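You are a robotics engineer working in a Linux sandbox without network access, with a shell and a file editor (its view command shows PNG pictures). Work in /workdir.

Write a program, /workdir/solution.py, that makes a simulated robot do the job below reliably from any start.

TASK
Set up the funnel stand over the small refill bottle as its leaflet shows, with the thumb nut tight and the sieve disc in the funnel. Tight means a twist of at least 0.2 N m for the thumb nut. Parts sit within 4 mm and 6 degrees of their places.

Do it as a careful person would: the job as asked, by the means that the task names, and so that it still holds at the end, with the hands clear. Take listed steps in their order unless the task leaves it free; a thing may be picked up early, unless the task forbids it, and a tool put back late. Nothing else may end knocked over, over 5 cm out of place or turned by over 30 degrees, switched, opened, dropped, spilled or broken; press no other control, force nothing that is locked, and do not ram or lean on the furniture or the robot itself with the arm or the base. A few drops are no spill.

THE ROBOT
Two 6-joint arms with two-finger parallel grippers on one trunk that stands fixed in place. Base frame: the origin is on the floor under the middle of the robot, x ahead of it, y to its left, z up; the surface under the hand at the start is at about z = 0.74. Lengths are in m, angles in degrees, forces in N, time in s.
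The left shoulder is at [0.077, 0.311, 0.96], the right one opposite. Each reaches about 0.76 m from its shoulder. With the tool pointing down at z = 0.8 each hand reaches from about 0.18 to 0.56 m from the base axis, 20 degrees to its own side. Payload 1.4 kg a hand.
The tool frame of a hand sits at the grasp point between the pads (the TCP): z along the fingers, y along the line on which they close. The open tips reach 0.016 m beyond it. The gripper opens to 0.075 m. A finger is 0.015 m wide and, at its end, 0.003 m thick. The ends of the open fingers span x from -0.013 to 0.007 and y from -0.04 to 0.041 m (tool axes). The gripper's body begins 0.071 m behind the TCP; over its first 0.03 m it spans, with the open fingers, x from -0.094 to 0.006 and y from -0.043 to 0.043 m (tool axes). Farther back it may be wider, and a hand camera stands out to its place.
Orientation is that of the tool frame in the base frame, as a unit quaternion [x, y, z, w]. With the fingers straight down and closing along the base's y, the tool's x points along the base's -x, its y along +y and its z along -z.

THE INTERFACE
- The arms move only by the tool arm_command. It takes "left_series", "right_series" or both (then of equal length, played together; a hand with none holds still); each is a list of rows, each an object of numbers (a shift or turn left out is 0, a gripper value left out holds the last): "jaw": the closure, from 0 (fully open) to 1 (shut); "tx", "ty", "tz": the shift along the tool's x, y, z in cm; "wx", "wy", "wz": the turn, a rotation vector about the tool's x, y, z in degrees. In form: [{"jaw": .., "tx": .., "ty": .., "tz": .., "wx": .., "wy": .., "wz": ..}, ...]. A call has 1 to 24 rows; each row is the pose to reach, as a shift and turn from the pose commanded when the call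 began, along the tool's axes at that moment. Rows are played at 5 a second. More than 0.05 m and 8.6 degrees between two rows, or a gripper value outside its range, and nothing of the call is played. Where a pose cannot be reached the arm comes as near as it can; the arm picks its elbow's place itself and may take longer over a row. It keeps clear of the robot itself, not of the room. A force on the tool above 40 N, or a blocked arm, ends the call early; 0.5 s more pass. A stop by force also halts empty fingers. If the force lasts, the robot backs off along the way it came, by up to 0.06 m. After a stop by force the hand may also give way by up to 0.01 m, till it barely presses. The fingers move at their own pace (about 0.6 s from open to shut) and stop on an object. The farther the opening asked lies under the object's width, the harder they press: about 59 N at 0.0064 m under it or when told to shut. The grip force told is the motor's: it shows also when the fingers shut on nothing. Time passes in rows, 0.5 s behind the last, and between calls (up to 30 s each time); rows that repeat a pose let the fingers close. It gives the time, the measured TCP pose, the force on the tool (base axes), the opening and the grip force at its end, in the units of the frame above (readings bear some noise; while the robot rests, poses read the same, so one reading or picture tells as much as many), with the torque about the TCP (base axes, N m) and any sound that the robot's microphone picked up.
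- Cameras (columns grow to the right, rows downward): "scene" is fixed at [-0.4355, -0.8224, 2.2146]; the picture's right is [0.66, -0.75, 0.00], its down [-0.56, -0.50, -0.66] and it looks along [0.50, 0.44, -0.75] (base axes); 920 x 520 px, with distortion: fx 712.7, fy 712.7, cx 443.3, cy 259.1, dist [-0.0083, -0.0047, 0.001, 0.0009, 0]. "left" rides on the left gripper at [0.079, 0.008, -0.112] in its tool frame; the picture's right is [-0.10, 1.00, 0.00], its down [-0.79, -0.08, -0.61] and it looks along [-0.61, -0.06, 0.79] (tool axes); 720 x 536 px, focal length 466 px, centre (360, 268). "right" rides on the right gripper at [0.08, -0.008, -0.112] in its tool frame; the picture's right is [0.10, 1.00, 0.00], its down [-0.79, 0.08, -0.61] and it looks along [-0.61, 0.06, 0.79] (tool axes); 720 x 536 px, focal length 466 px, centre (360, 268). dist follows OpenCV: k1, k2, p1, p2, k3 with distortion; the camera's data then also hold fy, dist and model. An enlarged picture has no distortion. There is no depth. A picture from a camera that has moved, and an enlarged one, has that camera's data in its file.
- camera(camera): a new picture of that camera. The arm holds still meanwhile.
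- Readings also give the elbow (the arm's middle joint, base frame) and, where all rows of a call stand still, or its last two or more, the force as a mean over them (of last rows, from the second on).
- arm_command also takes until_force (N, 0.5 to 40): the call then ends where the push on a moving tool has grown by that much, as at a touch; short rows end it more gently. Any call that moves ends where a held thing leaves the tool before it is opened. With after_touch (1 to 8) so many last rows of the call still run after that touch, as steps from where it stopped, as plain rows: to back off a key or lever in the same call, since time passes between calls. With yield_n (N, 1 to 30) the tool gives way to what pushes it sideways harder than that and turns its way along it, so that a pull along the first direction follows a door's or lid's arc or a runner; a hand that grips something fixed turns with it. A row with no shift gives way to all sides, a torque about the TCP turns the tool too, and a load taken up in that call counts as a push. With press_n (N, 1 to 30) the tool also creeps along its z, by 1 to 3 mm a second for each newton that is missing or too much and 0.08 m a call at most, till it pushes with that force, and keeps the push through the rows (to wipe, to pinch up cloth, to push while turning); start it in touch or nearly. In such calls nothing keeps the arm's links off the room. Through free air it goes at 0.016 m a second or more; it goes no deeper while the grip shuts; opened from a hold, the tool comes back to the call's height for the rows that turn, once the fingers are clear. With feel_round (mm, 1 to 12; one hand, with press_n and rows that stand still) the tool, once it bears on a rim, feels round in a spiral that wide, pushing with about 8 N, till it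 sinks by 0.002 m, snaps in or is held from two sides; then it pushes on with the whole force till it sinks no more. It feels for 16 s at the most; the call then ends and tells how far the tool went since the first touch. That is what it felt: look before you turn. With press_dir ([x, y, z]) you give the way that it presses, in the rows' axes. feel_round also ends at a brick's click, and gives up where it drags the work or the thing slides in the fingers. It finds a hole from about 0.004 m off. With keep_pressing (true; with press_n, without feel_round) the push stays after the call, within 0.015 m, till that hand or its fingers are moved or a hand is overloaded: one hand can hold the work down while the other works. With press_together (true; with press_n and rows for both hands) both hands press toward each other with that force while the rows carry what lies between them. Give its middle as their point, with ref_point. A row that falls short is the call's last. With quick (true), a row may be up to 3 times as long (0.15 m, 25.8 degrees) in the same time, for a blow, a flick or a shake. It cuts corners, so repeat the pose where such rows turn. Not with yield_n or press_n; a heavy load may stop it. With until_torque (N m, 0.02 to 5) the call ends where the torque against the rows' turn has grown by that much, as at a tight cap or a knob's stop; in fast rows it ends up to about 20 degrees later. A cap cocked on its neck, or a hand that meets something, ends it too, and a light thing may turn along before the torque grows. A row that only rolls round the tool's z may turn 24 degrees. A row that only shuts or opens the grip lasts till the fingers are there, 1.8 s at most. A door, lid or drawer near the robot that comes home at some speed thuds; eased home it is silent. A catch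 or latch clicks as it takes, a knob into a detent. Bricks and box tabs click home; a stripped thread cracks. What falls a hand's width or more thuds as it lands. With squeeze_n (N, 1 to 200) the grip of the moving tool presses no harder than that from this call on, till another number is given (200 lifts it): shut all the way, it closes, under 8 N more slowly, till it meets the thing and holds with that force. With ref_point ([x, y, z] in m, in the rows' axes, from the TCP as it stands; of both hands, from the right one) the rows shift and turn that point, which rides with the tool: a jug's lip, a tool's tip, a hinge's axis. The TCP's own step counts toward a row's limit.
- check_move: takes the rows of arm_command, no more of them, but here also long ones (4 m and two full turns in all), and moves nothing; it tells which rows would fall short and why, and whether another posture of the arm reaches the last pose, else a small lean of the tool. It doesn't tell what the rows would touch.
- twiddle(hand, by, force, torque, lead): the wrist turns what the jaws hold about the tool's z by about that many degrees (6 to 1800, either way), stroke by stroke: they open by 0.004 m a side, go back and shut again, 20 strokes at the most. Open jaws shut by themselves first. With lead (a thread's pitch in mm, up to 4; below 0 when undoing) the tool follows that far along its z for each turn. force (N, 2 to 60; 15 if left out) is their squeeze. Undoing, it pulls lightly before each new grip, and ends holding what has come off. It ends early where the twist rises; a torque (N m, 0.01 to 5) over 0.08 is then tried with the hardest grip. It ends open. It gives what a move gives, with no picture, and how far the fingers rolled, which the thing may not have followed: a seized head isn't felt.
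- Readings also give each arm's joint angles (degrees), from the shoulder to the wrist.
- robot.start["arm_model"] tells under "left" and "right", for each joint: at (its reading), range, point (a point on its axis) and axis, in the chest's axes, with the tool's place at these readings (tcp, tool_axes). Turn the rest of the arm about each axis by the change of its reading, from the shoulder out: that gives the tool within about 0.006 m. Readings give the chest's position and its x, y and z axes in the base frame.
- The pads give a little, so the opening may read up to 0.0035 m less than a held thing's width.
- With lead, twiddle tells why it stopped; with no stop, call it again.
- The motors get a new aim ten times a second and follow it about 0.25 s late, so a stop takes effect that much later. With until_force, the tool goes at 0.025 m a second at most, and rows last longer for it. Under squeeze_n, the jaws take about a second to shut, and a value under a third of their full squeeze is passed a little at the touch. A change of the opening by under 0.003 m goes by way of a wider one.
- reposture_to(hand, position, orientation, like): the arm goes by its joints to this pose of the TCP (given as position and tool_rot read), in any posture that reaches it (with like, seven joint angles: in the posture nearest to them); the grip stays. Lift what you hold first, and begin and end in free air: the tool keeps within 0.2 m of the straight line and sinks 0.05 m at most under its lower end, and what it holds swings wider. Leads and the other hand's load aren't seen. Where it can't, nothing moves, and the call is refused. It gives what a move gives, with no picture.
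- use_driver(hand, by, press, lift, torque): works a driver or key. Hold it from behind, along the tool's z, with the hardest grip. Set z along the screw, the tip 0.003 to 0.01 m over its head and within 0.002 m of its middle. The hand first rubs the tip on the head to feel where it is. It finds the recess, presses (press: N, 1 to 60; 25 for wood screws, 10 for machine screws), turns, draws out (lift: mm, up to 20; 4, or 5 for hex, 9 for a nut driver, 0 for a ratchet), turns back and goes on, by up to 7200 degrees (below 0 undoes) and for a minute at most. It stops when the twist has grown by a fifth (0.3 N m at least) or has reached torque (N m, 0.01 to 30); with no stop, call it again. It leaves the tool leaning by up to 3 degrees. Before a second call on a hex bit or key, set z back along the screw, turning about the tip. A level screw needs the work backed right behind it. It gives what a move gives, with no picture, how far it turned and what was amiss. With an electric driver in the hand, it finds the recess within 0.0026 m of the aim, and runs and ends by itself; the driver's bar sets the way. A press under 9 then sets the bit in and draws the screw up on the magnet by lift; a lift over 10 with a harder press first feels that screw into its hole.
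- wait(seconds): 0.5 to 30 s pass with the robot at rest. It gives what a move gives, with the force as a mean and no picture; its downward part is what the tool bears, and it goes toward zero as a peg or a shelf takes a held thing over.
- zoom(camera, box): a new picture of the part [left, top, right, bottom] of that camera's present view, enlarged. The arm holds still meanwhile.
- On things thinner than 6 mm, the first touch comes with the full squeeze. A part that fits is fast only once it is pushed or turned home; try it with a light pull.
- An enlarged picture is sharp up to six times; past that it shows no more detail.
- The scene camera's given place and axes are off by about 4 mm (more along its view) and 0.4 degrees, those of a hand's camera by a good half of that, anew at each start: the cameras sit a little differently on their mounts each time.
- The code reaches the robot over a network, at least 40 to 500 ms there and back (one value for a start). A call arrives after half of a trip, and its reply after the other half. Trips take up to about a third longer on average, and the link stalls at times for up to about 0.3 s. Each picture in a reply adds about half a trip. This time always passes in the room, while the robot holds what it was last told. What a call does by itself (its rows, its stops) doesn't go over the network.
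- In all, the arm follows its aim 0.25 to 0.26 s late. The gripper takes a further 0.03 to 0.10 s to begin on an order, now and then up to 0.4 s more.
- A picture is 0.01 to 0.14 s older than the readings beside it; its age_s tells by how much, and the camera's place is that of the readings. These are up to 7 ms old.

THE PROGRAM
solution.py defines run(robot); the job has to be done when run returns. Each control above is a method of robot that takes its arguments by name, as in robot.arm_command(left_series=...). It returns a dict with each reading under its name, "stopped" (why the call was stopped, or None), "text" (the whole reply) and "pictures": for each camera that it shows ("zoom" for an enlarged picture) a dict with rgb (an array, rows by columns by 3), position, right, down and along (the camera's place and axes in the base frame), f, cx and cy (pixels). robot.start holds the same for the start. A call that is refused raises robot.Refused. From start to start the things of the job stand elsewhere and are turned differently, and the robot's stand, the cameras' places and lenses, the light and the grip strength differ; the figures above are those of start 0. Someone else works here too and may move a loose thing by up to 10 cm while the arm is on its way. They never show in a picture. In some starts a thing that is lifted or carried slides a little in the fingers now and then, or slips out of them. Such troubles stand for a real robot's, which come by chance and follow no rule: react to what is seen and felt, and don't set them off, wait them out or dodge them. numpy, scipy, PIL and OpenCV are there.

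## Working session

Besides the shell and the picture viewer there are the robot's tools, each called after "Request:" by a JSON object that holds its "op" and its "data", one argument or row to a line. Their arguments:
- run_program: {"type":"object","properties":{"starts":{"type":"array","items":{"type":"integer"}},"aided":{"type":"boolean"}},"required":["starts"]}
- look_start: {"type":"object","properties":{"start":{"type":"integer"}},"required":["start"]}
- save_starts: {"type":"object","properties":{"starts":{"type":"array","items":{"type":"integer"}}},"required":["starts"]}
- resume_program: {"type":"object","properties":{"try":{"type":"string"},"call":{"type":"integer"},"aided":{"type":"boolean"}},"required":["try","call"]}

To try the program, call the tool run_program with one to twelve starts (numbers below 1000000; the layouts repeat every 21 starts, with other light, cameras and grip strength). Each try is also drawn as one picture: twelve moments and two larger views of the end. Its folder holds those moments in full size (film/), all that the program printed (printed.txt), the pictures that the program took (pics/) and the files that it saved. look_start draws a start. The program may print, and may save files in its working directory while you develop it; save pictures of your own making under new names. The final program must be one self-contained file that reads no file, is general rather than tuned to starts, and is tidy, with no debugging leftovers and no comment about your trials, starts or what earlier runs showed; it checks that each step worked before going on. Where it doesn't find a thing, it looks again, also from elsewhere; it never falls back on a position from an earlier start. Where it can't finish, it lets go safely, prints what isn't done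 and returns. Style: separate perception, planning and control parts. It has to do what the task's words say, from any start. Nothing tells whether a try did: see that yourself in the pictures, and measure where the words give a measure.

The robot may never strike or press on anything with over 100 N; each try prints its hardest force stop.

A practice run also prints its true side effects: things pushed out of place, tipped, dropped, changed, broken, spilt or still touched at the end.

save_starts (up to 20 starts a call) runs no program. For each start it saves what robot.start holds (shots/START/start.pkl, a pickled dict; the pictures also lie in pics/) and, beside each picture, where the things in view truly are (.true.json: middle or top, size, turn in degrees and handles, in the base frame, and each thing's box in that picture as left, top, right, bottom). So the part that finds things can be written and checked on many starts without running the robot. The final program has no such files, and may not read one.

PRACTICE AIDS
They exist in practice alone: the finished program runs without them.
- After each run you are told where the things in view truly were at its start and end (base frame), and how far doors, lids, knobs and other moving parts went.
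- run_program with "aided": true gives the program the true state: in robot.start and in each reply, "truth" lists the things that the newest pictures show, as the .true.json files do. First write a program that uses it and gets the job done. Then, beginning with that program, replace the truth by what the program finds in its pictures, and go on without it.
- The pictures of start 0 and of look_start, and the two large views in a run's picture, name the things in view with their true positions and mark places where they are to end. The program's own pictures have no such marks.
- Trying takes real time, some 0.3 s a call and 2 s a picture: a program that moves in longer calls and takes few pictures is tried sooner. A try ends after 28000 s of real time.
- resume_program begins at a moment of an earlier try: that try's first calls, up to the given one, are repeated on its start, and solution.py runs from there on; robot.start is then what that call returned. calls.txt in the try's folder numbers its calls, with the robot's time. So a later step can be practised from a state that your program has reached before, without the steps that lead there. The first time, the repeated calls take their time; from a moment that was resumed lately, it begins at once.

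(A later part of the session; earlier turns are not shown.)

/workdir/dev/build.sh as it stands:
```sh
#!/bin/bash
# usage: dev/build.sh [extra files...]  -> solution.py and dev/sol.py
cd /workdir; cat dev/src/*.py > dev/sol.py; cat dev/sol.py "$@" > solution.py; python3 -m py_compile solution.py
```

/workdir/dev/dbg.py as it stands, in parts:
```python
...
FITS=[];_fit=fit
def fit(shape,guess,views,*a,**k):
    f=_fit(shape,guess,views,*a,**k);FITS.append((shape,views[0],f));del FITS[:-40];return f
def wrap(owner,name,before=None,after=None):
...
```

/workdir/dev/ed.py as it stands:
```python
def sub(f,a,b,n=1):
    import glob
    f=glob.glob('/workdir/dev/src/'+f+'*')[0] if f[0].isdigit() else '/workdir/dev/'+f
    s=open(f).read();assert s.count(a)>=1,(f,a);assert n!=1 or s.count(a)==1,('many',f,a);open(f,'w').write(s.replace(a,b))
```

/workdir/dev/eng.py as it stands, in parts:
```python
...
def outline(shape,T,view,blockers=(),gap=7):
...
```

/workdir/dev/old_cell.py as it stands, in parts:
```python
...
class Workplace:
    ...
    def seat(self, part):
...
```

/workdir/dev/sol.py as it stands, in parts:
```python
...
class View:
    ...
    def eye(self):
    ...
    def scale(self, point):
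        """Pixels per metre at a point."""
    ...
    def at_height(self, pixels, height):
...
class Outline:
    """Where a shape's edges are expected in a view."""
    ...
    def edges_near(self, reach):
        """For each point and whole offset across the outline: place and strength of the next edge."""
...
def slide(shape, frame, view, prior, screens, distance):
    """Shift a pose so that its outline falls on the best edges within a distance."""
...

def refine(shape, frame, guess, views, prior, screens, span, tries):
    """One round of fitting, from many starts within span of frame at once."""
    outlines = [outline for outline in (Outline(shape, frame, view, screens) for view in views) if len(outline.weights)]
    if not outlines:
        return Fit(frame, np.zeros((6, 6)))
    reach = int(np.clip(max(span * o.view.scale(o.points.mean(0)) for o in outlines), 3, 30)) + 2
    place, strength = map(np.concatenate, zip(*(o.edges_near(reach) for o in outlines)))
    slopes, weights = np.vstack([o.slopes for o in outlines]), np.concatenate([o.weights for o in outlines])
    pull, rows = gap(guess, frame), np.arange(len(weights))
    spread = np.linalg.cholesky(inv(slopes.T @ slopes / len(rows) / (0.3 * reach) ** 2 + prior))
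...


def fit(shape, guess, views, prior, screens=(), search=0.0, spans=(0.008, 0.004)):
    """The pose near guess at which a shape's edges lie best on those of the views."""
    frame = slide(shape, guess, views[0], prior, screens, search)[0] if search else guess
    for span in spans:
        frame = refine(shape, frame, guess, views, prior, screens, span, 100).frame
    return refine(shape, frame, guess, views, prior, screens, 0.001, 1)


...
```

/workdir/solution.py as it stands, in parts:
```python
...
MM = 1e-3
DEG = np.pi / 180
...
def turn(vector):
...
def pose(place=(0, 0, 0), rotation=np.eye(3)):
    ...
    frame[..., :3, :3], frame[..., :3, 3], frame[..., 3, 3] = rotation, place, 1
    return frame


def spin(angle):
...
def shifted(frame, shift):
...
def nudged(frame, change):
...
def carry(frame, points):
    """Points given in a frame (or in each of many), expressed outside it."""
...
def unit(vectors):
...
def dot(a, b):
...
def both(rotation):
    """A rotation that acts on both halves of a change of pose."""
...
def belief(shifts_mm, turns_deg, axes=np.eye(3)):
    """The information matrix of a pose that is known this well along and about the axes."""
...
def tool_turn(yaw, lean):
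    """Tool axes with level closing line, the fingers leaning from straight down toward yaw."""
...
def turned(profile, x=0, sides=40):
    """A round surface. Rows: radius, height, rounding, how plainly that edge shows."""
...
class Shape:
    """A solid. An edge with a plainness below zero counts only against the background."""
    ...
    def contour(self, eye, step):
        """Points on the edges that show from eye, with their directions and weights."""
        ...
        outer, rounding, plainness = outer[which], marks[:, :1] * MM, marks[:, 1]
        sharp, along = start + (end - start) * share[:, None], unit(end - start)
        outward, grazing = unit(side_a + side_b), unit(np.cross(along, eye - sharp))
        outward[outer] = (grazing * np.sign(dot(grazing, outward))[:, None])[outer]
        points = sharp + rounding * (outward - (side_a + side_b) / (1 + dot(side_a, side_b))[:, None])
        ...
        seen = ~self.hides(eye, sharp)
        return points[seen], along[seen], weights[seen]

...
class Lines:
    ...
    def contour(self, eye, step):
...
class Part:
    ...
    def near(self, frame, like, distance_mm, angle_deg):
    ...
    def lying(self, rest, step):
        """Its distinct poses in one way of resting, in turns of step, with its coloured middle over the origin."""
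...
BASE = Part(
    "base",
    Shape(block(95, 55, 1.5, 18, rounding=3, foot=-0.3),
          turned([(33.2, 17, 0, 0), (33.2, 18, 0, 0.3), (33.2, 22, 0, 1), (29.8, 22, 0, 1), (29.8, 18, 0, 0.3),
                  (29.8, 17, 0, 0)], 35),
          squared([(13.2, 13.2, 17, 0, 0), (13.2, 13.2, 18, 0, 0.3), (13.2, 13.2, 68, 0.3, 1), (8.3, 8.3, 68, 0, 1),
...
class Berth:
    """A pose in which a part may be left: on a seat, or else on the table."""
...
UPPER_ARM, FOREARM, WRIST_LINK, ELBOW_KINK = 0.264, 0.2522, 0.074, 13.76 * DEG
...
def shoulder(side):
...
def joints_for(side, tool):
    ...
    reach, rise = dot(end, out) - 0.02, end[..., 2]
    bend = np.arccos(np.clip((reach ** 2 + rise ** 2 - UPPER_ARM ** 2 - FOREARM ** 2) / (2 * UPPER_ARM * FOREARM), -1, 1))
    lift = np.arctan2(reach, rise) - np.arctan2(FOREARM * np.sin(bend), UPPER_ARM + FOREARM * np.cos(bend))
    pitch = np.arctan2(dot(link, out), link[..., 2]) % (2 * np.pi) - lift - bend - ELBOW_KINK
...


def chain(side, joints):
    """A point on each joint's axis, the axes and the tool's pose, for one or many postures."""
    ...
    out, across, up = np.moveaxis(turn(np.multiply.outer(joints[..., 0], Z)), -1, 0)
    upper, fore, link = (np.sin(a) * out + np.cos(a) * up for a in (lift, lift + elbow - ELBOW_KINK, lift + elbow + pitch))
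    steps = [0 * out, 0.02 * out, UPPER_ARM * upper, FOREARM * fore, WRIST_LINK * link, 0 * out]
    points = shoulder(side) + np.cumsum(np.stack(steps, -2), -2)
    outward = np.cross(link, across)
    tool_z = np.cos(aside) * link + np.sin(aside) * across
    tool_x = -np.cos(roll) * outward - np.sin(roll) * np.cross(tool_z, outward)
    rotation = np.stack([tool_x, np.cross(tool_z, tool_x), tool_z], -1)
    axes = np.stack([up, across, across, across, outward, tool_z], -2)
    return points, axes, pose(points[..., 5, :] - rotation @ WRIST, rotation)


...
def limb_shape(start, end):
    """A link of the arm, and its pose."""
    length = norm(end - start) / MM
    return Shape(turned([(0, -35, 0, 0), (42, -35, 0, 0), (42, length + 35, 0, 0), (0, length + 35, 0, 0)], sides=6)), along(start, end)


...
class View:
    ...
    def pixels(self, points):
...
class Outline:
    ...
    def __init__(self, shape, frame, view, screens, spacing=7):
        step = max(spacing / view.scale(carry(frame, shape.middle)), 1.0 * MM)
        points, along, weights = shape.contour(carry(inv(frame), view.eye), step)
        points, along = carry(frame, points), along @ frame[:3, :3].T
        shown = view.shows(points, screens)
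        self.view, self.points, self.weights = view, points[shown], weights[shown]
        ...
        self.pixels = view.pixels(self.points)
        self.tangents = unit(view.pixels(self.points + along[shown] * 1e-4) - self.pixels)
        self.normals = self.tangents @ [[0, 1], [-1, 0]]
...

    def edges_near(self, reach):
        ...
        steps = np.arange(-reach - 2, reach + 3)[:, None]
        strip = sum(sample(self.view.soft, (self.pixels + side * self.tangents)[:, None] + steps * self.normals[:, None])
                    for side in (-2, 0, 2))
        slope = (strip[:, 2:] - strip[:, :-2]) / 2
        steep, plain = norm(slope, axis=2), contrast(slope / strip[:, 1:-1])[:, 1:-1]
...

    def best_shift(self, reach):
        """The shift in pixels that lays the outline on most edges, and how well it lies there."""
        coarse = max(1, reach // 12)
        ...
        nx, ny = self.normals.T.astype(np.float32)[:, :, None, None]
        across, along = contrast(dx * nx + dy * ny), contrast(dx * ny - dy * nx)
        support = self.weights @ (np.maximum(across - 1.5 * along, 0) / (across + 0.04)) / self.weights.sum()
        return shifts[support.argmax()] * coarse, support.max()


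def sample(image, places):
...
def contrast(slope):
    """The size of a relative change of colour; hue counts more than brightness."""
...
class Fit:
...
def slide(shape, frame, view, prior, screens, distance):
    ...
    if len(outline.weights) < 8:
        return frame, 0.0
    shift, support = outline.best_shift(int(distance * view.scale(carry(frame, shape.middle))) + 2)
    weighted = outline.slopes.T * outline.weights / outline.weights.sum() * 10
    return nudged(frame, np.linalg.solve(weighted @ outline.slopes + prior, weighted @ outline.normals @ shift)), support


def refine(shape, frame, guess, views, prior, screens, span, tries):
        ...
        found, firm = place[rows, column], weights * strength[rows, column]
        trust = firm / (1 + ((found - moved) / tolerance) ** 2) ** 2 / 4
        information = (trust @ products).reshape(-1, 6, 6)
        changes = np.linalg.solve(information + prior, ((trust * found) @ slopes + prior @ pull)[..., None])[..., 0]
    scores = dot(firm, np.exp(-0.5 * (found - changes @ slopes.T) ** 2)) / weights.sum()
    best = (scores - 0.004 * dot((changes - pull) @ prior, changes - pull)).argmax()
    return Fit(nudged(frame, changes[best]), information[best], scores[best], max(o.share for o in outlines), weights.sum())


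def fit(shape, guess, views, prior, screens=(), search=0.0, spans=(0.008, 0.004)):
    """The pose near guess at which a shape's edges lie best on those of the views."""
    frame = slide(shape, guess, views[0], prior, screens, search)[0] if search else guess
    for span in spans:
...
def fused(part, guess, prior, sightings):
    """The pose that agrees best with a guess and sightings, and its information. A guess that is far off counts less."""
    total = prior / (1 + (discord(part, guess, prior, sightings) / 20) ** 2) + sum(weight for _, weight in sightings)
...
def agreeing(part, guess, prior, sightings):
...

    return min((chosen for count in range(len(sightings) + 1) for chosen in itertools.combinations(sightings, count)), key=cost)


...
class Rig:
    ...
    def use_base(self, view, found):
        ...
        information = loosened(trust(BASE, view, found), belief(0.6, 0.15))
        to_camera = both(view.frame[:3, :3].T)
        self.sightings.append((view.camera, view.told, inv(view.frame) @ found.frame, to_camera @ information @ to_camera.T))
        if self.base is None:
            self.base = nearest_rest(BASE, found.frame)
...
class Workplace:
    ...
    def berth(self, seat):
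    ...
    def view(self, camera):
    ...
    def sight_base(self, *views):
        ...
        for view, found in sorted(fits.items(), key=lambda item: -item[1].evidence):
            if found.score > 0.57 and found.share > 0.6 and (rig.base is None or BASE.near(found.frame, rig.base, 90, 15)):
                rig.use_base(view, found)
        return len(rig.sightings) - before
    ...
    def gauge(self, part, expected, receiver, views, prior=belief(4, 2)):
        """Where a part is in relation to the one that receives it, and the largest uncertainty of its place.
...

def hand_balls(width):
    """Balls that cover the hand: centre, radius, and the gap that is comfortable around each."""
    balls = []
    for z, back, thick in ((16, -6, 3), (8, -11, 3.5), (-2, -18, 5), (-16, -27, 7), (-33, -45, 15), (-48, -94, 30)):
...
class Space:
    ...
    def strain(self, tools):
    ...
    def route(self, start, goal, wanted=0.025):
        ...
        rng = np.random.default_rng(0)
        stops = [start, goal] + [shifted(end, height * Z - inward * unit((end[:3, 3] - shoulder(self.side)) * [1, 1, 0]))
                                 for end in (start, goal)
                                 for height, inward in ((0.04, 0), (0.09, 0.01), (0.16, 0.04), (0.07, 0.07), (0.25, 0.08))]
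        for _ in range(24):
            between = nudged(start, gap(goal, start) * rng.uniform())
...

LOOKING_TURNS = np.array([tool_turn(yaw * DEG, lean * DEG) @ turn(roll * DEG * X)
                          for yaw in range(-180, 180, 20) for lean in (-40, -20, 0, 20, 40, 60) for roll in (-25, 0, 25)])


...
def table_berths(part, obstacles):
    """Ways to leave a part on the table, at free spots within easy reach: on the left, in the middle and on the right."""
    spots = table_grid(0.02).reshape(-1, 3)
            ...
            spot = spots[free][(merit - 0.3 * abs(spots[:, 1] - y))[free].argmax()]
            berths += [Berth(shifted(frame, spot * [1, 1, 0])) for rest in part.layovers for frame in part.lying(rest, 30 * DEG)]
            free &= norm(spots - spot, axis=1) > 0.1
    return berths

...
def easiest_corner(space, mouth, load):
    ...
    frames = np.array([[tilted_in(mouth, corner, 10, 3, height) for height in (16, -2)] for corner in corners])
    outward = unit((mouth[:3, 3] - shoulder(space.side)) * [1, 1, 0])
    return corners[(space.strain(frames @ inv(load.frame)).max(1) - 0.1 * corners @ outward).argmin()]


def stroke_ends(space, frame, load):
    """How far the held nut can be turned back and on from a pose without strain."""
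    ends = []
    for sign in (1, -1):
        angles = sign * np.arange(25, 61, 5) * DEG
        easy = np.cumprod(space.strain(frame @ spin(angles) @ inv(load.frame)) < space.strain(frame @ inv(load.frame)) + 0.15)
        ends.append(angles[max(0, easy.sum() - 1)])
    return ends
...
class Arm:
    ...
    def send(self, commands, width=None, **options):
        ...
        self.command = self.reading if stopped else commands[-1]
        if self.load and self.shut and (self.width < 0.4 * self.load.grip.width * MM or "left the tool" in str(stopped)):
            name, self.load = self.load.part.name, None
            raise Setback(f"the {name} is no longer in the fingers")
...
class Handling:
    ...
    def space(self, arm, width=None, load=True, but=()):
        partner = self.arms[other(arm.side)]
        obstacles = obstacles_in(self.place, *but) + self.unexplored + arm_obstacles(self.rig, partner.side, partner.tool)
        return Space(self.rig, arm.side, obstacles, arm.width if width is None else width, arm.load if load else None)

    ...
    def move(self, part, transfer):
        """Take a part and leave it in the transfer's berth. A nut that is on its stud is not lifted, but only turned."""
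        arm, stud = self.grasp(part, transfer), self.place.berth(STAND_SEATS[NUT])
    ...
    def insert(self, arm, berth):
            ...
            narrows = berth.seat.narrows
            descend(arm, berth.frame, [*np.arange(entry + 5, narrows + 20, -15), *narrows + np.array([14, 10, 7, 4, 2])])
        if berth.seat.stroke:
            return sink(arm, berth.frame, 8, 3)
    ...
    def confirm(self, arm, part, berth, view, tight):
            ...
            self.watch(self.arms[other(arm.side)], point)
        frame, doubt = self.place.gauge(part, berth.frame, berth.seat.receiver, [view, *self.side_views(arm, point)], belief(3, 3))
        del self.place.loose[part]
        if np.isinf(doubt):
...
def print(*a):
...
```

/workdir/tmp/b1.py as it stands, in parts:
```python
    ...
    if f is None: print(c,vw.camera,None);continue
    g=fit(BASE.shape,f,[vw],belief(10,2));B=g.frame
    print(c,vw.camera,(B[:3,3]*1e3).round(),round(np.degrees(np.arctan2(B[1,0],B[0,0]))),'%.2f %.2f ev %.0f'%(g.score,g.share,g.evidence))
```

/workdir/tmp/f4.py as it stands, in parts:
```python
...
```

```bash
cd /workdir; cat > tmp/e.py <<'E'
import sys;sys.path.insert(0,'/workdir/dev')
from ed import sub
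sub('20','''    bend = np.arccos(np.clip((reach ** 2 + rise ** 2 - UPPER_ARM ** 2 - FOREARM ** 2) / (2 * UPPER_ARM * FOREARM), -1, 1))
''','''    cosine = (reach ** 2 + rise ** 2 - UPPER_ARM ** 2 - FOREARM ** 2) / (2 * UPPER_ARM * FOREARM)
    bend = np.arccos(np.clip(cosine, -1, 1))
''')
sub('20','''    upper, fore, link = (np.sin(a) * out + np.cos(a) * up for a in (lift, lift + elbow - ELBOW_KINK, lift + elbow + pitch))
''','''    upper, fore, link = (np.sin(angle) * out + np.cos(angle) * up
                         for angle in (lift, lift + elbow - ELBOW_KINK, lift + elbow + pitch))
''')
sub('20','''    length = norm(end - start) / MM
    return Shape(turned([(0, -35, 0, 0), (42, -35, 0, 0), (42, length + 35, 0, 0), (0, length + 35, 0, 0)], sides=6)), along(start, end)
''','''    top = norm(end - start) / MM + 35
    profile = [(0, -35, 0, 0), (42, -35, 0, 0), (42, top, 0, 0), (0, top, 0, 0)]
    return Shape(turned(profile, sides=6)), along(start, end)
''')
sub('30','''        strip = sum(sample(self.view.soft, (self.pixels + side * self.tangents)[:, None] + steps * self.normals[:, None])
                    for side in (-2, 0, 2))
''','''        lines = self.pixels[:, None] + steps * self.normals[:, None]
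        strip = sum(sample(self.view.soft, lines + side * self.tangents[:, None]) for side in (-2, 0, 2))
''')
sub('30','''    return nudged(frame, np.linalg.solve(weighted @ outline.slopes + prior, weighted @ outline.normals @ shift)), support
''','''    return nudged(frame, np.linalg.solve(weighted @ outline.slopes + prior, weighted @ outline.normals @ shift))
''')
sub('30','''        return frame, 0.0
    shift, support = outline.best_shift(''','''        return frame
    shift = outline.best_shift(''')
sub('30','''screens, search)[0] if search''','''screens, search) if search''')
sub('30','''lays the outline on most edges, and how well it lies there."""''','''lays the outline on most edges."""''')
sub('30','''        across, along = contrast(dx * nx + dy * ny), contrast(dx * ny - dy * nx)
        support = self.weights @ (np.maximum(across - 1.5 * along, 0) / (across + 0.04)) / self.weights.sum()
        return shifts[support.argmax()] * coarse, support.max()
''','''        across, lengthwise = contrast(dx * nx + dy * ny), contrast(dx * ny - dy * nx)
        support = self.weights @ (np.maximum(across - 1.5 * lengthwise, 0) / (across + 0.04))
        return shifts[support.argmax()] * coarse
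''')
sub('30','''        points, along, weights = shape.contour(carry(inv(frame), view.eye), step)
        points, along = carry(frame, points), along @ frame[:3, :3].T
''','''        points, directions, weights = shape.contour(carry(inv(frame), view.eye), step)
        points, directions = carry(frame, points), directions @ frame[:3, :3].T
''')
sub('30','self.points + along[shown] * 1e-4','self.points + directions[shown] * 1e-4')
sub('10','''        sharp, along = start + (end - start) * share[:, None], unit(end - start)
        outward, grazing = unit(side_a + side_b), unit(np.cross(along, eye - sharp))
''','''        sharp, directions = start + (end - start) * share[:, None], unit(end - start)
        outward, grazing = unit(side_a + side_b), unit(np.cross(directions, eye - sharp))
''')
sub('10','return points[seen], along[seen], weights[seen]','return points[seen], directions[seen], weights[seen]')
sub('30','''    return Fit(nudged(frame, changes[best]), information[best], scores[best], max(o.share for o in outlines), weights.sum())
''','''    share = max(outline.share for outline in outlines)
    return Fit(nudged(frame, changes[best]), information[best], scores[best], share, weights.sum())
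''')
sub('30','''        trust = firm / (1 + ((found - moved) / tolerance) ** 2) ** 2 / 4
        information = (trust @ products).reshape(-1, 6, 6)
        changes = np.linalg.solve(information + prior, ((trust * found) @ slopes + prior @ pull)[..., None])[..., 0]
''','''        counts = firm / (1 + ((found - moved) / tolerance) ** 2) ** 2 / 4
        information = (counts @ products).reshape(-1, 6, 6)
        changes = np.linalg.solve(information + prior, ((counts * found) @ slopes + prior @ pull)[..., None])[..., 0]
''')
sub('30','''"""The pose that agrees best with a guess and sightings, and its information. A guess that is far off counts less."""''','''"""The pose that agrees best with a guess and sightings, and its information. A guess far off counts less."""''')
sub('30','''    return min((chosen for count in range(len(sightings) + 1) for chosen in itertools.combinations(sightings, count)), key=cost)
''','''    choices = (itertools.combinations(sightings, count) for count in range(len(sightings) + 1))
    return min(itertools.chain(*choices), key=cost)
''')
sub('35','''        to_camera = both(view.frame[:3, :3].T)
        self.sightings.append((view.camera, view.told, inv(view.frame) @ found.frame, to_camera @ information @ to_camera.T))
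''','''        axes = both(view.frame[:3, :3])
        self.sightings.append((view.camera, view.told, inv(view.frame) @ found.frame, axes.T @ information @ axes))
''')
sub('40','''            if found.score > 0.57 and found.share > 0.6 and (rig.base is None or BASE.near(found.frame, rig.base, 90, 15)):
''','''            agrees = rig.base is None or BASE.near(found.frame, rig.base, 90, 15)
            if agrees and found.score > 0.57 and found.share > 0.6:
''')
sub('50','''        stops = [start, goal] + [shifted(end, height * Z - inward * unit((end[:3, 3] - shoulder(self.side)) * [1, 1, 0]))
                                 for end in (start, goal)
                                 for height, inward in ((0.04, 0), (0.09, 0.01), (0.16, 0.04), (0.07, 0.07), (0.25, 0.08))]
''','''        stops = [start, goal] + [shifted(end, up * Z - back * outward(self.side, end))
                                 for end in (start, goal) for up, back in DETOURS]
''')
sub('50','''

def hand_balls(width):''','''DETOURS = (0.04, 0), (0.09, 0.01), (0.16, 0.04), (0.07, 0.07), (0.25, 0.08)     # up, and back toward the shoulder


def outward(side, frame):
    """The level direction from a shoulder to a pose."""
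    return unit((frame[:3, 3] - shoulder(side)) * [1, 1, 0])


def hand_balls(width):''')
sub('55','''    outward = unit((mouth[:3, 3] - shoulder(space.side)) * [1, 1, 0])
    return corners[(space.strain(frames @ inv(load.frame)).max(1) - 0.1 * corners @ outward).argmin()]
''','''    costs = space.strain(frames @ inv(load.frame)).max(1) - 0.1 * corners @ outward(space.side, mouth)
    return corners[costs.argmin()]
''')
sub('20','''    outward = np.cross(link, across)
    tool_z = np.cos(aside) * link + np.sin(aside) * across
    tool_x = -np.cos(roll) * outward - np.sin(roll) * np.cross(tool_z, outward)
''','''    hinge = np.cross(link, across)
    tool_z = np.cos(aside) * link + np.sin(aside) * across
    tool_x = -np.cos(roll) * hinge - np.sin(roll) * np.cross(tool_z, hinge)
''')
sub('20','[up, across, across, across, outward, tool_z]','[up, across, across, across, hinge, tool_z]')
sub('10','''        outward, grazing = unit(side_a + side_b), unit(np.cross(directions, eye - sharp))
        outward[outer] = (grazing * np.sign(dot(grazing, outward))[:, None])[outer]
        points = sharp + rounding * (outward - (side_a''','''        normals, grazing = unit(side_a + side_b), unit(np.cross(directions, eye - sharp))
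        normals[outer] = (grazing * np.sign(dot(grazing, normals))[:, None])[outer]
        points = sharp + rounding * (normals - (side_a''')
sub('52','''LOOKING_TURNS = np.array([tool_turn(yaw * DEG, lean * DEG) @ turn(roll * DEG * X)
                          for yaw in range(-180, 180, 20) for lean in (-40, -20, 0, 20, 40, 60) for roll in (-25, 0, 25)])
''','''LOOKING_TURNS = np.array([tool_turn(yaw * DEG, lean * DEG) @ turn(roll * DEG * X) for yaw in range(-180, 180, 20)
                          for lean in range(-40, 61, 20) for roll in (-25, 0, 25)])
''')
sub('55','''"""Ways to leave a part on the table, at free spots within easy reach: on the left, in the middle and on the right."""''','''"""Ways to leave a part on the table, at free spots within easy reach: in the middle, left and right."""''')
sub('55','''            berths += [Berth(shifted(frame, spot * [1, 1, 0])) for rest in part.layovers for frame in part.lying(rest, 30 * DEG)]
''','''            berths += [Berth(shifted(frame, spot * [1, 1, 0]))
                       for rest in part.layovers for frame in part.lying(rest, 30 * DEG)]
''')
sub('55','''    ends = []
    for sign in (1, -1):
        angles = sign * np.arange(25, 61, 5) * DEG
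        easy = np.cumprod(space.strain(frame @ spin(angles) @ inv(load.frame)) < space.strain(frame @ inv(load.frame)) + 0.15)
''','''    ends, limit = [], space.strain(frame @ inv(load.frame)) + 0.15
    for sign in (1, -1):
        angles = sign * np.arange(25, 61, 5) * DEG
        easy = np.cumprod(space.strain(frame @ spin(angles) @ inv(load.frame)) < limit)
''')
sub('60','''        if self.load and self.shut and (self.width < 0.4 * self.load.grip.width * MM or "left the tool" in str(stopped)):
''','''        slipped = "left the tool" in str(stopped)
        if self.load and self.shut and (slipped or self.width < 0.4 * self.load.grip.width * MM):
''')
sub('70','''        obstacles = obstacles_in(self.place, *but) + self.unexplored + arm_obstacles(self.rig, partner.side, partner.tool)
''','''        obstacles = obstacles_in(self.place, *but) + arm_obstacles(self.rig, partner.side, partner.tool)
        obstacles += self.unexplored
''')
sub('70','''"""Take a part and leave it in the transfer's berth. A nut that is on its stud is not lifted, but only turned."""''','''"""Take a part and leave it in the transfer's berth. A nut that is on its stud is only turned."""''')
sub('70','''            descend(arm, berth.frame, [*np.arange(entry + 5, narrows + 20, -15), *narrows + np.array([14, 10, 7, 4, 2])])
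''','''            heights = np.r_[np.arange(entry + 5, narrows + 20, -15), narrows + np.array([14, 10, 7, 4, 2])]
            descend(arm, berth.frame, heights)
''')
sub('70','''        frame, doubt = self.place.gauge(part, berth.frame, berth.seat.receiver, [view, *self.side_views(arm, point)], belief(3, 3))
''','''        views = [view, *self.side_views(arm, point)]
        frame, doubt = self.place.gauge(part, berth.frame, berth.seat.receiver, views, belief(3, 3))
''')
E
python tmp/e.py; awk 'length>120{print FILENAME": "FNR": "length": "$0}' dev/src/*.py; grep -n "slide(\|best_shift\|at_height\|reversible\|View.at_" dev/src/*.py; dev/build.sh; python - <<'E'
import ast,re,collections
src=open('/workdir/solution.py').read();t=ast.parse(src)
names=collections.Counter(re.findall(r'[A-Za-z_]\w*',src))
for n in ast.walk(t):
    if isinstance(n,(ast.FunctionDef,ast.ClassDef)) and names[n.name]<2: print('unused',n.name)
    if isinstance(n,ast.Name) and isinstance(n.ctx,ast.Store) and names[n.id]<2: print('unused name',n.id)
    if isinstance(n,ast.Attribute) and isinstance(n.ctx,ast.Store) and names[n.attr]<2: print('unused attr',n.attr)
    if isinstance(n,ast.FunctionDef):
        loads={m.id for m in ast.walk(n) if isinstance(m,ast.Name) and isinstance(m.ctx,ast.Load)}
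        for m in ast.walk(n):
            if isinstance(m,ast.Name) and isinstance(m.ctx,ast.Store) and m.id not in loads and m.id!='_': print('local',n.name,m.id)
        for a in n.args.args:
            if a.arg not in loads and a.arg!='self': print('arg',n.name,a.arg)
E
```

```text
dev/src/20_parts.py:35:    reversible: bool = False    # it looks much the same end over end
dev/src/20_parts.py:108:    grips=(Grip((0, 0, 14.5), 58, 75), Grip((0, 0, 5), 58, 75, cost=1)), squeeze=40, reversible=True)
dev/src/20_parts.py:125:    order=4, rests=((90, 8),), layovers=((90, 8),), reversible=True,
dev/src/20_parts.py:146:    grips=(Grip((0, 0, 12), 26.6, 48), Grip((0, 0, 6), 26.6, 48, 13, cost=1)), reversible=True)
dev/src/30_vision.py:40:    def at_height(self, pixels, height):
dev/src/30_vision.py:88:    def best_shift(self, reach):
dev/src/30_vision.py:129:def slide(shape, frame, view, prior, screens, distance):
dev/src/30_vision.py:134:    shift = outline.best_shift(int(distance * view.scale(carry(frame, shape.middle))) + 2)
dev/src/30_vision.py:167:    frame = slide(shape, guess, views[0], prior, screens, search) if search else guess
dev/src/40_workplace.py:161:        if part.reversible:
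unused run
arg contour eye
unused at_height
```

```bash
cd /workdir; grep -n "fit(" dev/src/*.py | grep -v "def " | cut -c1-200
```

```text
dev/src/32_finding.py:113:            fits.append(fit(part.shape, pivoted(frame, middle, tipping), [view], prior, screens, 0.008))
dev/src/32_finding.py:122:    fits = {view: fit(part.shape, frame, [view], prior, screens, 0.015, (0.005,)) for view in views
dev/src/35_rig.py:84:        fingers = fit(finger_edges(width), tool, [view], belief(3, 0.3), search=0.006)
dev/src/40_workplace.py:103:                fits[view] = fit(BASE.shape, frame, [view], belief(10, 2))
dev/src/40_workplace.py:135:            fits = [fit(part.shape, home, [view], belief(3, 2), screens, 0.008) for view in views]
dev/src/40_workplace.py:150:                found = fit(part.shape, frame, [view], ON_TABLE, screens, 0.012)
dev/src/40_workplace.py:159:        fits = [fit(part.shape, self.loose[part], [view], prior, screens, 0.01) for prior in (ON_TABLE, ANYHOW)]
dev/src/40_workplace.py:163:            ended = fit(part.shape, ended, [view], ON_TABLE, screens, 0.005)
dev/src/40_workplace.py:194:                own = fit(part.shape, guess, [view], belief([5, 1, 5], [1.5, 5, 1.5], axes), screens, 0.015)
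dev/src/40_workplace.py:195:                fits = [own, *(fit(part.shape, own.frame, [side], belief(4, 1), screens, 0.01) for side in witnesses)]
dev/src/40_workplace.py:218:            anchor = fit(receiver.shape, home, [view], belief(4, 0.5),
dev/src/40_workplace.py:222:            found = fit(part.shape, drift @ expected, [view], prior, screens, 0.008)
```

```bash
cd /workdir; python - <<'E'
import re,glob,sys
for f in glob.glob('dev/src/*.py'):
    s=open(f).read()
    t=re.sub(r'(\bfit\([^\n]*?), \[(view|side)\],',r'\1, \2,',s)
    if t!=s: open(f,'w').write(t)
sys.path.insert(0,'/workdir/dev')
from ed import sub
sub('30','''    def at_height(self, pixels, height):
        flat = (np.asarray(pixels, float) - self.centre) / self.focal
        rays = np.concatenate([flat, np.ones_like(flat[..., :1])], -1) @ self.frame[:3, :3].T
        return self.eye + rays * ((height - self.eye[2]) / np.minimum(rays[..., 2:], -1e-6))

''','')
sub('30','''def refine(shape, frame, guess, views, prior, screens, span, tries):''','''def refine(shape, frame, guess, view, prior, screens, span, tries):''')
sub('30','''    outlines = [outline for outline in (Outline(shape, frame, view, screens) for view in views) if len(outline.weights)]
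    if not outlines:
        return Fit(frame, np.zeros((6, 6)))
    reach = int(np.clip(max(span * o.view.scale(o.points.mean(0)) for o in outlines), 3, 30)) + 2
    place, strength = map(np.concatenate, zip(*(o.edges_near(reach) for o in outlines)))
    slopes, weights = np.vstack([o.slopes for o in outlines]), np.concatenate([o.weights for o in outlines])
    pull, rows''','''    outline = Outline(shape, frame, view, screens)
    slopes, weights = outline.slopes, outline.weights
    if not len(weights):
        return Fit(frame, np.zeros((6, 6)))
    reach = int(np.clip(span * view.scale(outline.points.mean(0)), 3, 30)) + 2
    place, strength = outline.edges_near(reach)
    pull, rows''')
sub('30','''    share = max(outline.share for outline in outlines)
    return Fit(nudged(frame, changes[best]), information[best], scores[best], share, weights.sum())
''','''    return Fit(nudged(frame, changes[best]), information[best], scores[best], outline.share, weights.sum())
''')
sub('30','''def fit(shape, guess, views, prior, screens=(), search=0.0, spans=(0.008, 0.004)):
    """The pose near guess at which a shape's edges lie best on those of the views."""
    frame = slide(shape, guess, views[0], prior, screens, search) if search else guess
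    for span in spans:
        frame = refine(shape, frame, guess, views, prior, screens, span, 100).frame
    return refine(shape, frame, guess, views, prior, screens, 0.001, 1)
''','''def fit(shape, guess, view, prior, screens=(), search=0.0, spans=(0.008, 0.004)):
    """The pose near guess at which a shape's edges lie best on those of a view."""
    frame = slide(shape, guess, view, prior, screens, search) if search else guess
    for span in spans:
        frame = refine(shape, frame, guess, view, prior, screens, span, 100).frame
    return refine(shape, frame, guess, view, prior, screens, 0.001, 1)
''')
sub('dbg.py','''def fit(shape,guess,views,*a,**k):
    f=_fit(shape,guess,views,*a,**k);FITS.append((shape,views[0],f))''','''def fit(shape,guess,view,*a,**k):
    f=_fit(shape,guess,view,*a,**k);FITS.append((shape,view,f))''')
E
grep -n "fit(" dev/src/*.py | grep "\[view\]\|\[side\]"; sed -i 's/fit(BASE.shape,f,\[vw\]/fit(BASE.shape,f,vw/' tmp/b1.py; dev/build.sh dev/dbg.py; python tmp/b1.py | head -6; grep -n "fit(" dev/faults.py tmp/f1.py tmp/f4.py | head
```

```text
dev/src/40_workplace.py:103:                fits[view] = fit(BASE.shape, frame, view, belief(10, 2))
5 scene None
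7 left None
9 left None
12 left [491. -55. 758.] -88 0.72 0.91 ev 58
14 left None
18 right [472. -20. 747.] -90 0.74 1.00 ev 66
```

Request:
{"op": "run_program", "data": {
  "starts": [101,112,113,114,115,116,117,118,119,120,121,123],
  "aided": true
}}

```text
start 101: the program ran to its end; ended at 1105 s after 525 calls; force stops 0; side effects: none; picture: runs/037_start101/film.png
truly, at the start (base frame, m): drip cup middle [0.568, -0.39, 0.749], turned 96.0 degrees; small refill bottle middle [0.48, -0.235, 0.802], turned -115.0 degrees; square post middle [0.536, 0.114, 0.849], turned -114.0 degrees; ring arm middle [0.393, 0.234, 0.746], turned -111.0 degrees; small orange funnel middle [0.39, 0.265, 0.779], turned 145.0 degrees; sieve disc middle [0.297, -0.334, 0.755], turned 57.0 degrees; thumb nut middle [0.374, -0.054, 0.747], turned -124.0 degrees; funnel stand base middle [0.47, -0.05, 0.774], turned -90.0 degrees; funnel holder middle [0.556, 0.16, 0.78], turned -114.0 degrees
truly, at the end (base frame, m): drip cup middle [0.469, -0.085, 0.767], turned 171.0 degrees; small refill bottle middle [0.47, -0.084, 0.823], turned -71.0 degrees; square post middle [0.47, 0.009, 0.853], turned -90.0 degrees; ring arm middle [0.47, -0.049, 0.926], turned -90.0 degrees; small orange funnel middle [0.469, -0.085, 0.909], turned 10.0 degrees; sieve disc middle [0.469, -0.085, 0.949], turned 162.0 degrees; thumb nut middle [0.47, 0.009, 0.94], turned 163.0 degrees
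[525] The funnel stand is set up.
calls 525 time 1104 cpu 75

start 112: the program ran to its end; ended at 1008 s after 490 calls; force stops 0; side effects: none; picture: runs/037_start112/film.png
truly, at the start (base frame, m): drip cup middle [0.312, -0.021, 0.749], turned -117.0 degrees; small refill bottle middle [0.349, -0.147, 0.802], turned 163.0 degrees; square post middle [0.553, 0.151, 0.849], turned -69.0 degrees; ring arm middle [0.306, 0.188, 0.746], turned 78.0 degrees; small orange funnel middle [0.575, -0.043, 0.779], turned -15.0 degrees; sieve disc middle [0.49, -0.375, 0.755], turned 71.0 degrees; thumb nut middle [0.346, -0.245, 0.747], turned 113.0 degrees; funnel stand base middle [0.47, -0.05, 0.774], turned -90.0 degrees; funnel holder middle [0.535, 0.197, 0.78], turned -69.0 degrees
truly, at the end (base frame, m): drip cup middle [0.47, -0.086, 0.767], turned -177.0 degrees; small refill bottle middle [0.471, -0.086, 0.823], turned -151.0 degrees; square post middle [0.47, 0.009, 0.853], turned -90.0 degrees; ring arm middle [0.47, -0.049, 0.926], turned -90.0 degrees; small orange funnel middle [0.47, -0.086, 0.909], turned 0.0 degrees; sieve disc middle [0.469, -0.086, 0.949], turned 176.0 degrees; thumb nut middle [0.47, 0.009, 0.94], turned 47.0 degrees; funnel holder middle [0.535, 0.197, 0.78], turned -69.0 degrees
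[223] Setback: the thumb nut is not where it was.
[226] Setback: the right arm did not get through (out of reach).
[490] The funnel stand is set up.
calls 490 time 1007 cpu 81

start 113: the program ran to its end; ended at 1078 s after 558 calls; force stops 0; side effects: none; picture: runs/037_start113/film.png
truly, at the start (base frame, m): drip cup middle [0.274, -0.074, 0.749], turned 165.0 degrees; small refill bottle middle [0.412, -0.298, 0.802], turned 21.0 degrees; square post middle [0.541, 0.176, 0.849], turned -73.0 degrees; ring arm middle [0.307, 0.23, 0.746], turned 175.0 degrees; small orange funnel middle [0.504, 0.105, 0.779], turned -172.0 degrees; sieve disc middle [0.366, -0.064, 0.755], turned 9.0 degrees; thumb nut middle [0.3, 0.116, 0.747], turned -37.0 degrees; funnel stand base middle [0.47, -0.05, 0.774], turned -90.0 degrees; funnel holder middle [0.526, 0.224, 0.78], turned -73.0 degrees; funnel stand leaflet middle [0.683, -0.122, 0.873], turned -93.0 degrees
truly, at the end (base frame, m): drip cup middle [0.47, -0.084, 0.767], turned -91.0 degrees; small refill bottle middle [0.469, -0.084, 0.823], turned 98.0 degrees; square post middle [0.47, 0.009, 0.853], turned -90.0 degrees; ring arm middle [0.471, -0.049, 0.926], turned -89.0 degrees; small orange funnel middle [0.471, -0.085, 0.909], turned -157.0 degrees; sieve disc middle [0.471, -0.085, 0.949], turned 39.0 degrees; thumb nut middle [0.47, 0.009, 0.94], turned -154.0 degrees; funnel holder middle [0.526, 0.224, 0.78], turned -73.0 degrees
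[558] The funnel stand is set up.
calls 558 time 1078 cpu 82

start 114: the program ran to its end; ended at 1163 s after 635 calls; force stops 0; side effects: none; picture: runs/037_start114/film.png
truly, at the start (base frame, m): drip cup middle [0.35, -0.338, 0.749], turned -128.0 degrees; small refill bottle middle [0.509, -0.589, 0.802], turned 44.0 degrees; square post middle [0.484, 0.104, 0.849], turned -110.0 degrees; ring arm middle [0.269, 0.025, 0.746], turned 43.0 degrees; small orange funnel middle [0.525, 0.038, 0.779], turned 87.0 degrees; sieve disc middle [0.508, -0.437, 0.755], turned 2.0 degrees; thumb nut middle [0.332, -0.086, 0.747], turned -23.0 degrees; funnel holder middle [0.501, 0.151, 0.78], turned -110.0 degrees
truly, at the end (base frame, m): drip cup middle [0.47, -0.184, 0.767], turned -53.0 degrees; small refill bottle middle [0.471, -0.184, 0.823], turned 148.0 degrees; square post middle [0.47, -0.091, 0.853], turned -90.0 degrees; ring arm middle [0.471, -0.149, 0.926], turned -90.0 degrees; small orange funnel middle [0.471, -0.185, 0.909], turned 41.0 degrees; sieve disc middle [0.472, -0.184, 0.949], turned 61.0 degrees; thumb nut middle [0.47, -0.091, 0.94], turned -6.0 degrees; funnel stand base middle [0.47, -0.15, 0.774], turned -90.0 degrees; funnel holder middle [0.501, 0.15, 0.78], turned -110.0 degrees
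[159] Setback: the ring arm is not where it was.
[171] Setback: there is no free way for the right arm.
[195] Setback: there is no free way for the right arm.
[222] Setback: there is no free way for the right arm.
[247] Setback: there is no free way for the right arm.
[271] Setback: there is no free way for the right arm.
[635] The funnel stand is set up.
calls 635 time 1163 cpu 86

start 115: the program ran to its end; ended at 1062 s after 520 calls; force stops 0; side effects: none; picture: runs/037_start115/film.png
truly, at the start (base frame, m): drip cup middle [0.562, -0.18, 0.749], turned 90.0 degrees; small refill bottle middle [0.291, -0.162, 0.802], turned -168.0 degrees; square post middle [0.516, 0.271, 0.849], turned -93.0 degrees; ring arm middle [0.302, 0.23, 0.746], turned 163.0 degrees; small orange funnel middle [0.339, 0.28, 0.779], turned -110.0 degrees; sieve disc middle [0.378, -0.143, 0.755], turned -79.0 degrees; thumb nut middle [0.336, 0.107, 0.747], turned 6.0 degrees; funnel stand base middle [0.47, 0.05, 0.774], turned -90.0 degrees; funnel holder middle [0.519, 0.321, 0.78], turned -93.0 degrees
truly, at the end (base frame, m): drip cup middle [0.47, 0.015, 0.767], turned 120.0 degrees; small refill bottle middle [0.47, 0.015, 0.823], turned -92.0 degrees; square post middle [0.47, 0.109, 0.853], turned -90.0 degrees; ring arm middle [0.471, 0.051, 0.926], turned -89.0 degrees; small orange funnel middle [0.473, 0.015, 0.909], turned -126.0 degrees; sieve disc middle [0.472, 0.015, 0.949], turned -50.0 degrees; thumb nut middle [0.47, 0.109, 0.94], turned -93.0 degrees; funnel holder middle [0.519, 0.321, 0.78], turned -93.0 degrees
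[520] The funnel stand is set up.
calls 520 time 1062 cpu 86

start 116: the program ran to its end; ended at 928 s after 503 calls; force stops 0; side effects: none; picture: runs/037_start116/film.png
truly, at the start (base frame, m): drip cup middle [0.35, -0.09, 0.749], turned 167.0 degrees; small refill bottle middle [0.569, -0.264, 0.802], turned -44.0 degrees; square post middle [0.564, 0.1, 0.849], turned -99.0 degrees; ring arm middle [0.259, 0.145, 0.746], turned -141.0 degrees; small orange funnel middle [0.4, 0.241, 0.779], turned -72.0 degrees; sieve disc middle [0.397, -0.512, 0.755], turned 51.0 degrees; thumb nut middle [0.326, -0.26, 0.747], turned 41.0 degrees; funnel holder middle [0.572, 0.149, 0.78], turned -99.0 degrees; funnel stand base middle [0.47, -0.1, 0.774], turned -90.0 degrees
truly, at the end (base frame, m): drip cup middle [0.471, -0.135, 0.767], turned 106.0 degrees; small refill bottle middle [0.47, -0.135, 0.823], turned 16.0 degrees; square post middle [0.47, -0.04, 0.853], turned -91.0 degrees; ring arm middle [0.47, -0.099, 0.926], turned -90.0 degrees; small orange funnel middle [0.47, -0.135, 0.91], turned -161.0 degrees; sieve disc middle [0.469, -0.135, 0.949], turned 170.0 degrees; thumb nut middle [0.47, -0.041, 0.94], turned 100.0 degrees
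[503] The funnel stand is set up.
calls 503 time 928 cpu 69

start 117: the program ran to its end; ended at 1136 s after 521 calls; force stops 0; side effects: none; picture: runs/037_start117/film.png
truly, at the start (base frame, m): drip cup middle [0.331, -0.043, 0.749], turned -94.0 degrees; small refill bottle middle [0.382, -0.134, 0.802], turned 110.0 degrees; square post middle [0.49, 0.173, 0.849], turned -109.0 degrees; ring arm middle [0.302, 0.132, 0.746], turned 78.0 degrees; small orange funnel middle [0.568, 0.218, 0.779], turned -42.0 degrees; sieve disc middle [0.522, -0.286, 0.755], turned -36.0 degrees; thumb nut middle [0.693, 0.159, 0.747], turned -124.0 degrees; funnel holder middle [0.506, 0.22, 0.78], turned -109.0 degrees; funnel stand base middle [0.52, -0.1, 0.774], turned -90.0 degrees
truly, at the end (base frame, m): drip cup middle [0.521, -0.135, 0.767], turned -81.0 degrees; small refill bottle middle [0.521, -0.136, 0.823], turned 50.0 degrees; square post middle [0.52, -0.041, 0.853], turned -90.0 degrees; ring arm middle [0.521, -0.099, 0.926], turned -90.0 degrees; small orange funnel middle [0.521, -0.135, 0.909], turned -45.0 degrees; sieve disc middle [0.521, -0.135, 0.949], turned 38.0 degrees; thumb nut middle [0.52, -0.041, 0.94], turned 150.0 degrees; funnel holder middle [0.505, 0.22, 0.78], turned -109.0 degrees
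[439] Setback: the funnel is not where it was.
[441] Setback: the funnel is not where it was.
[521] The funnel stand is set up.
calls 521 time 1136 cpu 74

start 118: the program ran to its end; ended at 977 s after 484 calls; force stops 0; side effects: none; picture: runs/037_start118/film.png
truly, at the start (base frame, m): drip cup middle [0.397, -0.29, 0.749], turned -87.0 degrees; small refill bottle middle [0.312, -0.379, 0.802], turned 45.0 degrees; square post middle [0.697, 0.018, 0.849], turned -118.0 degrees; ring arm middle [0.515, 0.166, 0.746], turned 29.0 degrees; small orange funnel middle [0.479, 0.009, 0.779], turned -66.0 degrees; sieve disc middle [0.293, -0.17, 0.755], turned 111.0 degrees; thumb nut middle [0.393, -0.138, 0.747], turned -147.0 degrees; funnel stand base middle [0.509, -0.156, 0.774], turned -135.0 degrees; funnel stand leaflet middle [0.699, -0.346, 0.873], turned -135.0 degrees
truly, at the end (base frame, m): drip cup middle [0.485, -0.18, 0.767], turned -27.0 degrees; small refill bottle middle [0.486, -0.179, 0.823], turned 135.0 degrees; square post middle [0.551, -0.113, 0.853], turned -136.0 degrees; ring arm middle [0.51, -0.155, 0.926], turned -135.0 degrees; small orange funnel middle [0.485, -0.18, 0.91], turned -95.0 degrees; sieve disc middle [0.486, -0.179, 0.949], turned 37.0 degrees; thumb nut middle [0.551, -0.114, 0.94], turned -125.0 degrees
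[484] The funnel stand is set up.
calls 484 time 977 cpu 81

start 119: the program ran to its end; ended at 1032 s after 545 calls; force stops 0; side effects: none; picture: runs/037_start119/film.png
truly, at the start (base frame, m): drip cup middle [0.317, 0.003, 0.749], turned -133.0 degrees; small refill bottle middle [0.39, -0.248, 0.802], turned 32.0 degrees; square post middle [0.528, 0.247, 0.849], turned -85.0 degrees; ring arm middle [0.26, 0.222, 0.746], turned 165.0 degrees; small orange funnel middle [0.39, 0.222, 0.779], turned 116.0 degrees; sieve disc middle [0.545, -0.298, 0.755], turned 150.0 degrees; thumb nut middle [0.633, 0.169, 0.747], turned -139.0 degrees; funnel holder middle [0.524, 0.297, 0.78], turned -85.0 degrees; funnel stand base middle [0.47, 0.0, 0.774], turned -90.0 degrees
truly, at the end (base frame, m): drip cup middle [0.471, -0.035, 0.767], turned -58.0 degrees; small refill bottle middle [0.471, -0.034, 0.823], turned 121.0 degrees; square post middle [0.47, 0.059, 0.853], turned -90.0 degrees; ring arm middle [0.47, 0.001, 0.926], turned -90.0 degrees; small orange funnel middle [0.47, -0.036, 0.909], turned 26.0 degrees; sieve disc middle [0.471, -0.037, 0.949], turned -151.0 degrees; thumb nut middle [0.47, 0.059, 0.94], turned 148.0 degrees; funnel holder middle [0.524, 0.297, 0.78], turned -86.0 degrees
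[545] The funnel stand is set up.
calls 545 time 1032 cpu 76

start 120: the program ran to its end; ended at 850 s after 325 calls; force stops 0; side effects: none; picture: runs/037_start120/film.png
truly, at the start (base frame, m): drip cup middle [0.374, 0.019, 0.749], turned -87.0 degrees; small refill bottle middle [0.49, -0.277, 0.802], turned 39.0 degrees; square post middle [0.56, 0.16, 0.849], turned -90.0 degrees; ring arm middle [0.421, 0.236, 0.746], turned 87.0 degrees; small orange funnel middle [0.484, 0.263, 0.779], turned 8.0 degrees; sieve disc middle [0.39, -0.199, 0.755], turned -17.0 degrees; thumb nut middle [0.506, 0.088, 0.747], turned 147.0 degrees; funnel holder middle [0.56, 0.21, 0.78], turned -90.0 degrees; funnel stand base middle [0.52, -0.05, 0.774], turned -90.0 degrees
truly, at the end (base frame, m): drip cup middle [0.52, -0.084, 0.767], turned 151.0 degrees; small refill bottle middle [0.375, 0.077, 0.764], turned -95.0 degrees; square post middle [0.56, 0.16, 0.849], turned -90.0 degrees; ring arm middle [0.421, 0.236, 0.746], turned 87.0 degrees; small orange funnel middle [0.484, 0.263, 0.779], turned 8.0 degrees; sieve disc middle [0.39, -0.199, 0.755], turned -17.0 degrees; thumb nut middle [0.506, 0.088, 0.747], turned 147.0 degrees
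[54] Setback: the drip cup is not where it was.
[81] Setback: the drip cup is not where it was.
[84] Setback: the drip cup is not where it was.
[87] Setback: the drip cup is not where it was.
[90] Setback: the drip cup is not where it was.
[94] Setback: the drip cup is not where it was.
[97] Setback: the drip cup is not where it was.
[221] Setback: the bottle would not go into its place.
[303] Setback: the bottle would not go into its place.
[304] Setback: the right arm did not get through (out of reach).
[305] Setback: the right arm did not get through (out of reach).
[306] Setback: the right arm did not get through (out of reach).
[307] Setback: the right arm did not get through (out of reach).
[308] Setback: the right arm did not get through (out of reach).
[309] Setback: the right arm did not get through (out of reach).
[310] Setback: the right arm did not get through (out of reach).
[311] Setback: the right arm did not get through (out of reach).
[312] Setback: the right arm did not get through (out of reach).
[313] Setback: the right arm did not get through (out of reach).
[314] Setback: the right arm did not get through (out of reach).
[315] Setback: the right arm did not get through (out of reach).
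[316] Setback: the right arm did not get through (out of reach).
[317] Setback: the right arm did not get through (out of reach).
[325] Not in place: bottle, post, ring arm, thumb nut, funnel, sieve disc.
calls 325 time 850 cpu 148

start 121: the program ran to its end; ended at 1141 s after 582 calls; force stops 0; side effects: none; picture: runs/037_start121/film.png
truly, at the start (base frame, m): drip cup middle [0.517, -0.199, 0.749], turned 113.0 degrees; small refill bottle middle [0.526, -0.052, 0.802], turned 111.0 degrees; square post middle [0.49, 0.365, 0.849], turned -119.0 degrees; ring arm middle [0.364, 0.289, 0.746], turned 110.0 degrees; small orange funnel middle [0.368, 0.218, 0.779], turned -51.0 degrees; sieve disc middle [0.393, -0.116, 0.755], turned 172.0 degrees; thumb nut middle [0.364, 0.127, 0.747], turned -66.0 degrees; funnel holder middle [0.514, 0.409, 0.78], turned -119.0 degrees; funnel stand base middle [0.52, 0.1, 0.774], turned -90.0 degrees
truly, at the end (base frame, m): drip cup middle [0.519, 0.066, 0.767], turned -159.0 degrees; small refill bottle middle [0.519, 0.066, 0.823], turned 171.0 degrees; square post middle [0.52, 0.159, 0.853], turned 180.0 degrees; ring arm middle [0.521, 0.101, 0.926], turned -89.0 degrees; small orange funnel middle [0.522, 0.065, 0.909], turned -36.0 degrees; sieve disc middle [0.523, 0.065, 0.949], turned -143.0 degrees; thumb nut middle [0.52, 0.159, 0.94], turned -29.0 degrees; funnel holder middle [0.514, 0.409, 0.78], turned -119.0 degrees
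[193] Setback: the ring arm is not where it was.
[582] The funnel stand is set up.
calls 582 time 1140 cpu 95

start 123: the program ran to its end; ended at 1017 s after 543 calls; force stops 0; side effects: none; picture: runs/037_start123/film.png
truly, at the start (base frame, m): drip cup middle [0.306, -0.076, 0.749], turned -132.0 degrees; small refill bottle middle [0.269, -0.25, 0.802], turned -116.0 degrees; square post middle [0.532, 0.162, 0.849], turned -81.0 degrees; ring arm middle [0.287, 0.068, 0.746], turned 132.0 degrees; small orange funnel middle [0.309, 0.204, 0.779], turned 0.0 degrees; sieve disc middle [0.455, -0.369, 0.755], turned 41.0 degrees; thumb nut middle [0.584, 0.087, 0.747], turned -103.0 degrees; funnel holder middle [0.524, 0.211, 0.78], turned -81.0 degrees; funnel stand base middle [0.47, -0.05, 0.774], turned -90.0 degrees
truly, at the end (base frame, m): drip cup middle [0.47, -0.085, 0.767], turned 169.0 degrees; small refill bottle middle [0.47, -0.086, 0.823], turned -41.0 degrees; square post middle [0.47, 0.009, 0.853], turned -90.0 degrees; ring arm middle [0.471, -0.049, 0.926], turned -89.0 degrees; small orange funnel middle [0.471, -0.087, 0.909], turned -59.0 degrees; sieve disc middle [0.47, -0.087, 0.949], turned 145.0 degrees; thumb nut middle [0.47, 0.009, 0.94], turned -179.0 degrees; funnel holder middle [0.524, 0.211, 0.78], turned -81.0 degrees
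[543] The funnel stand is set up.
calls 543 time 1016 cpu 79
```

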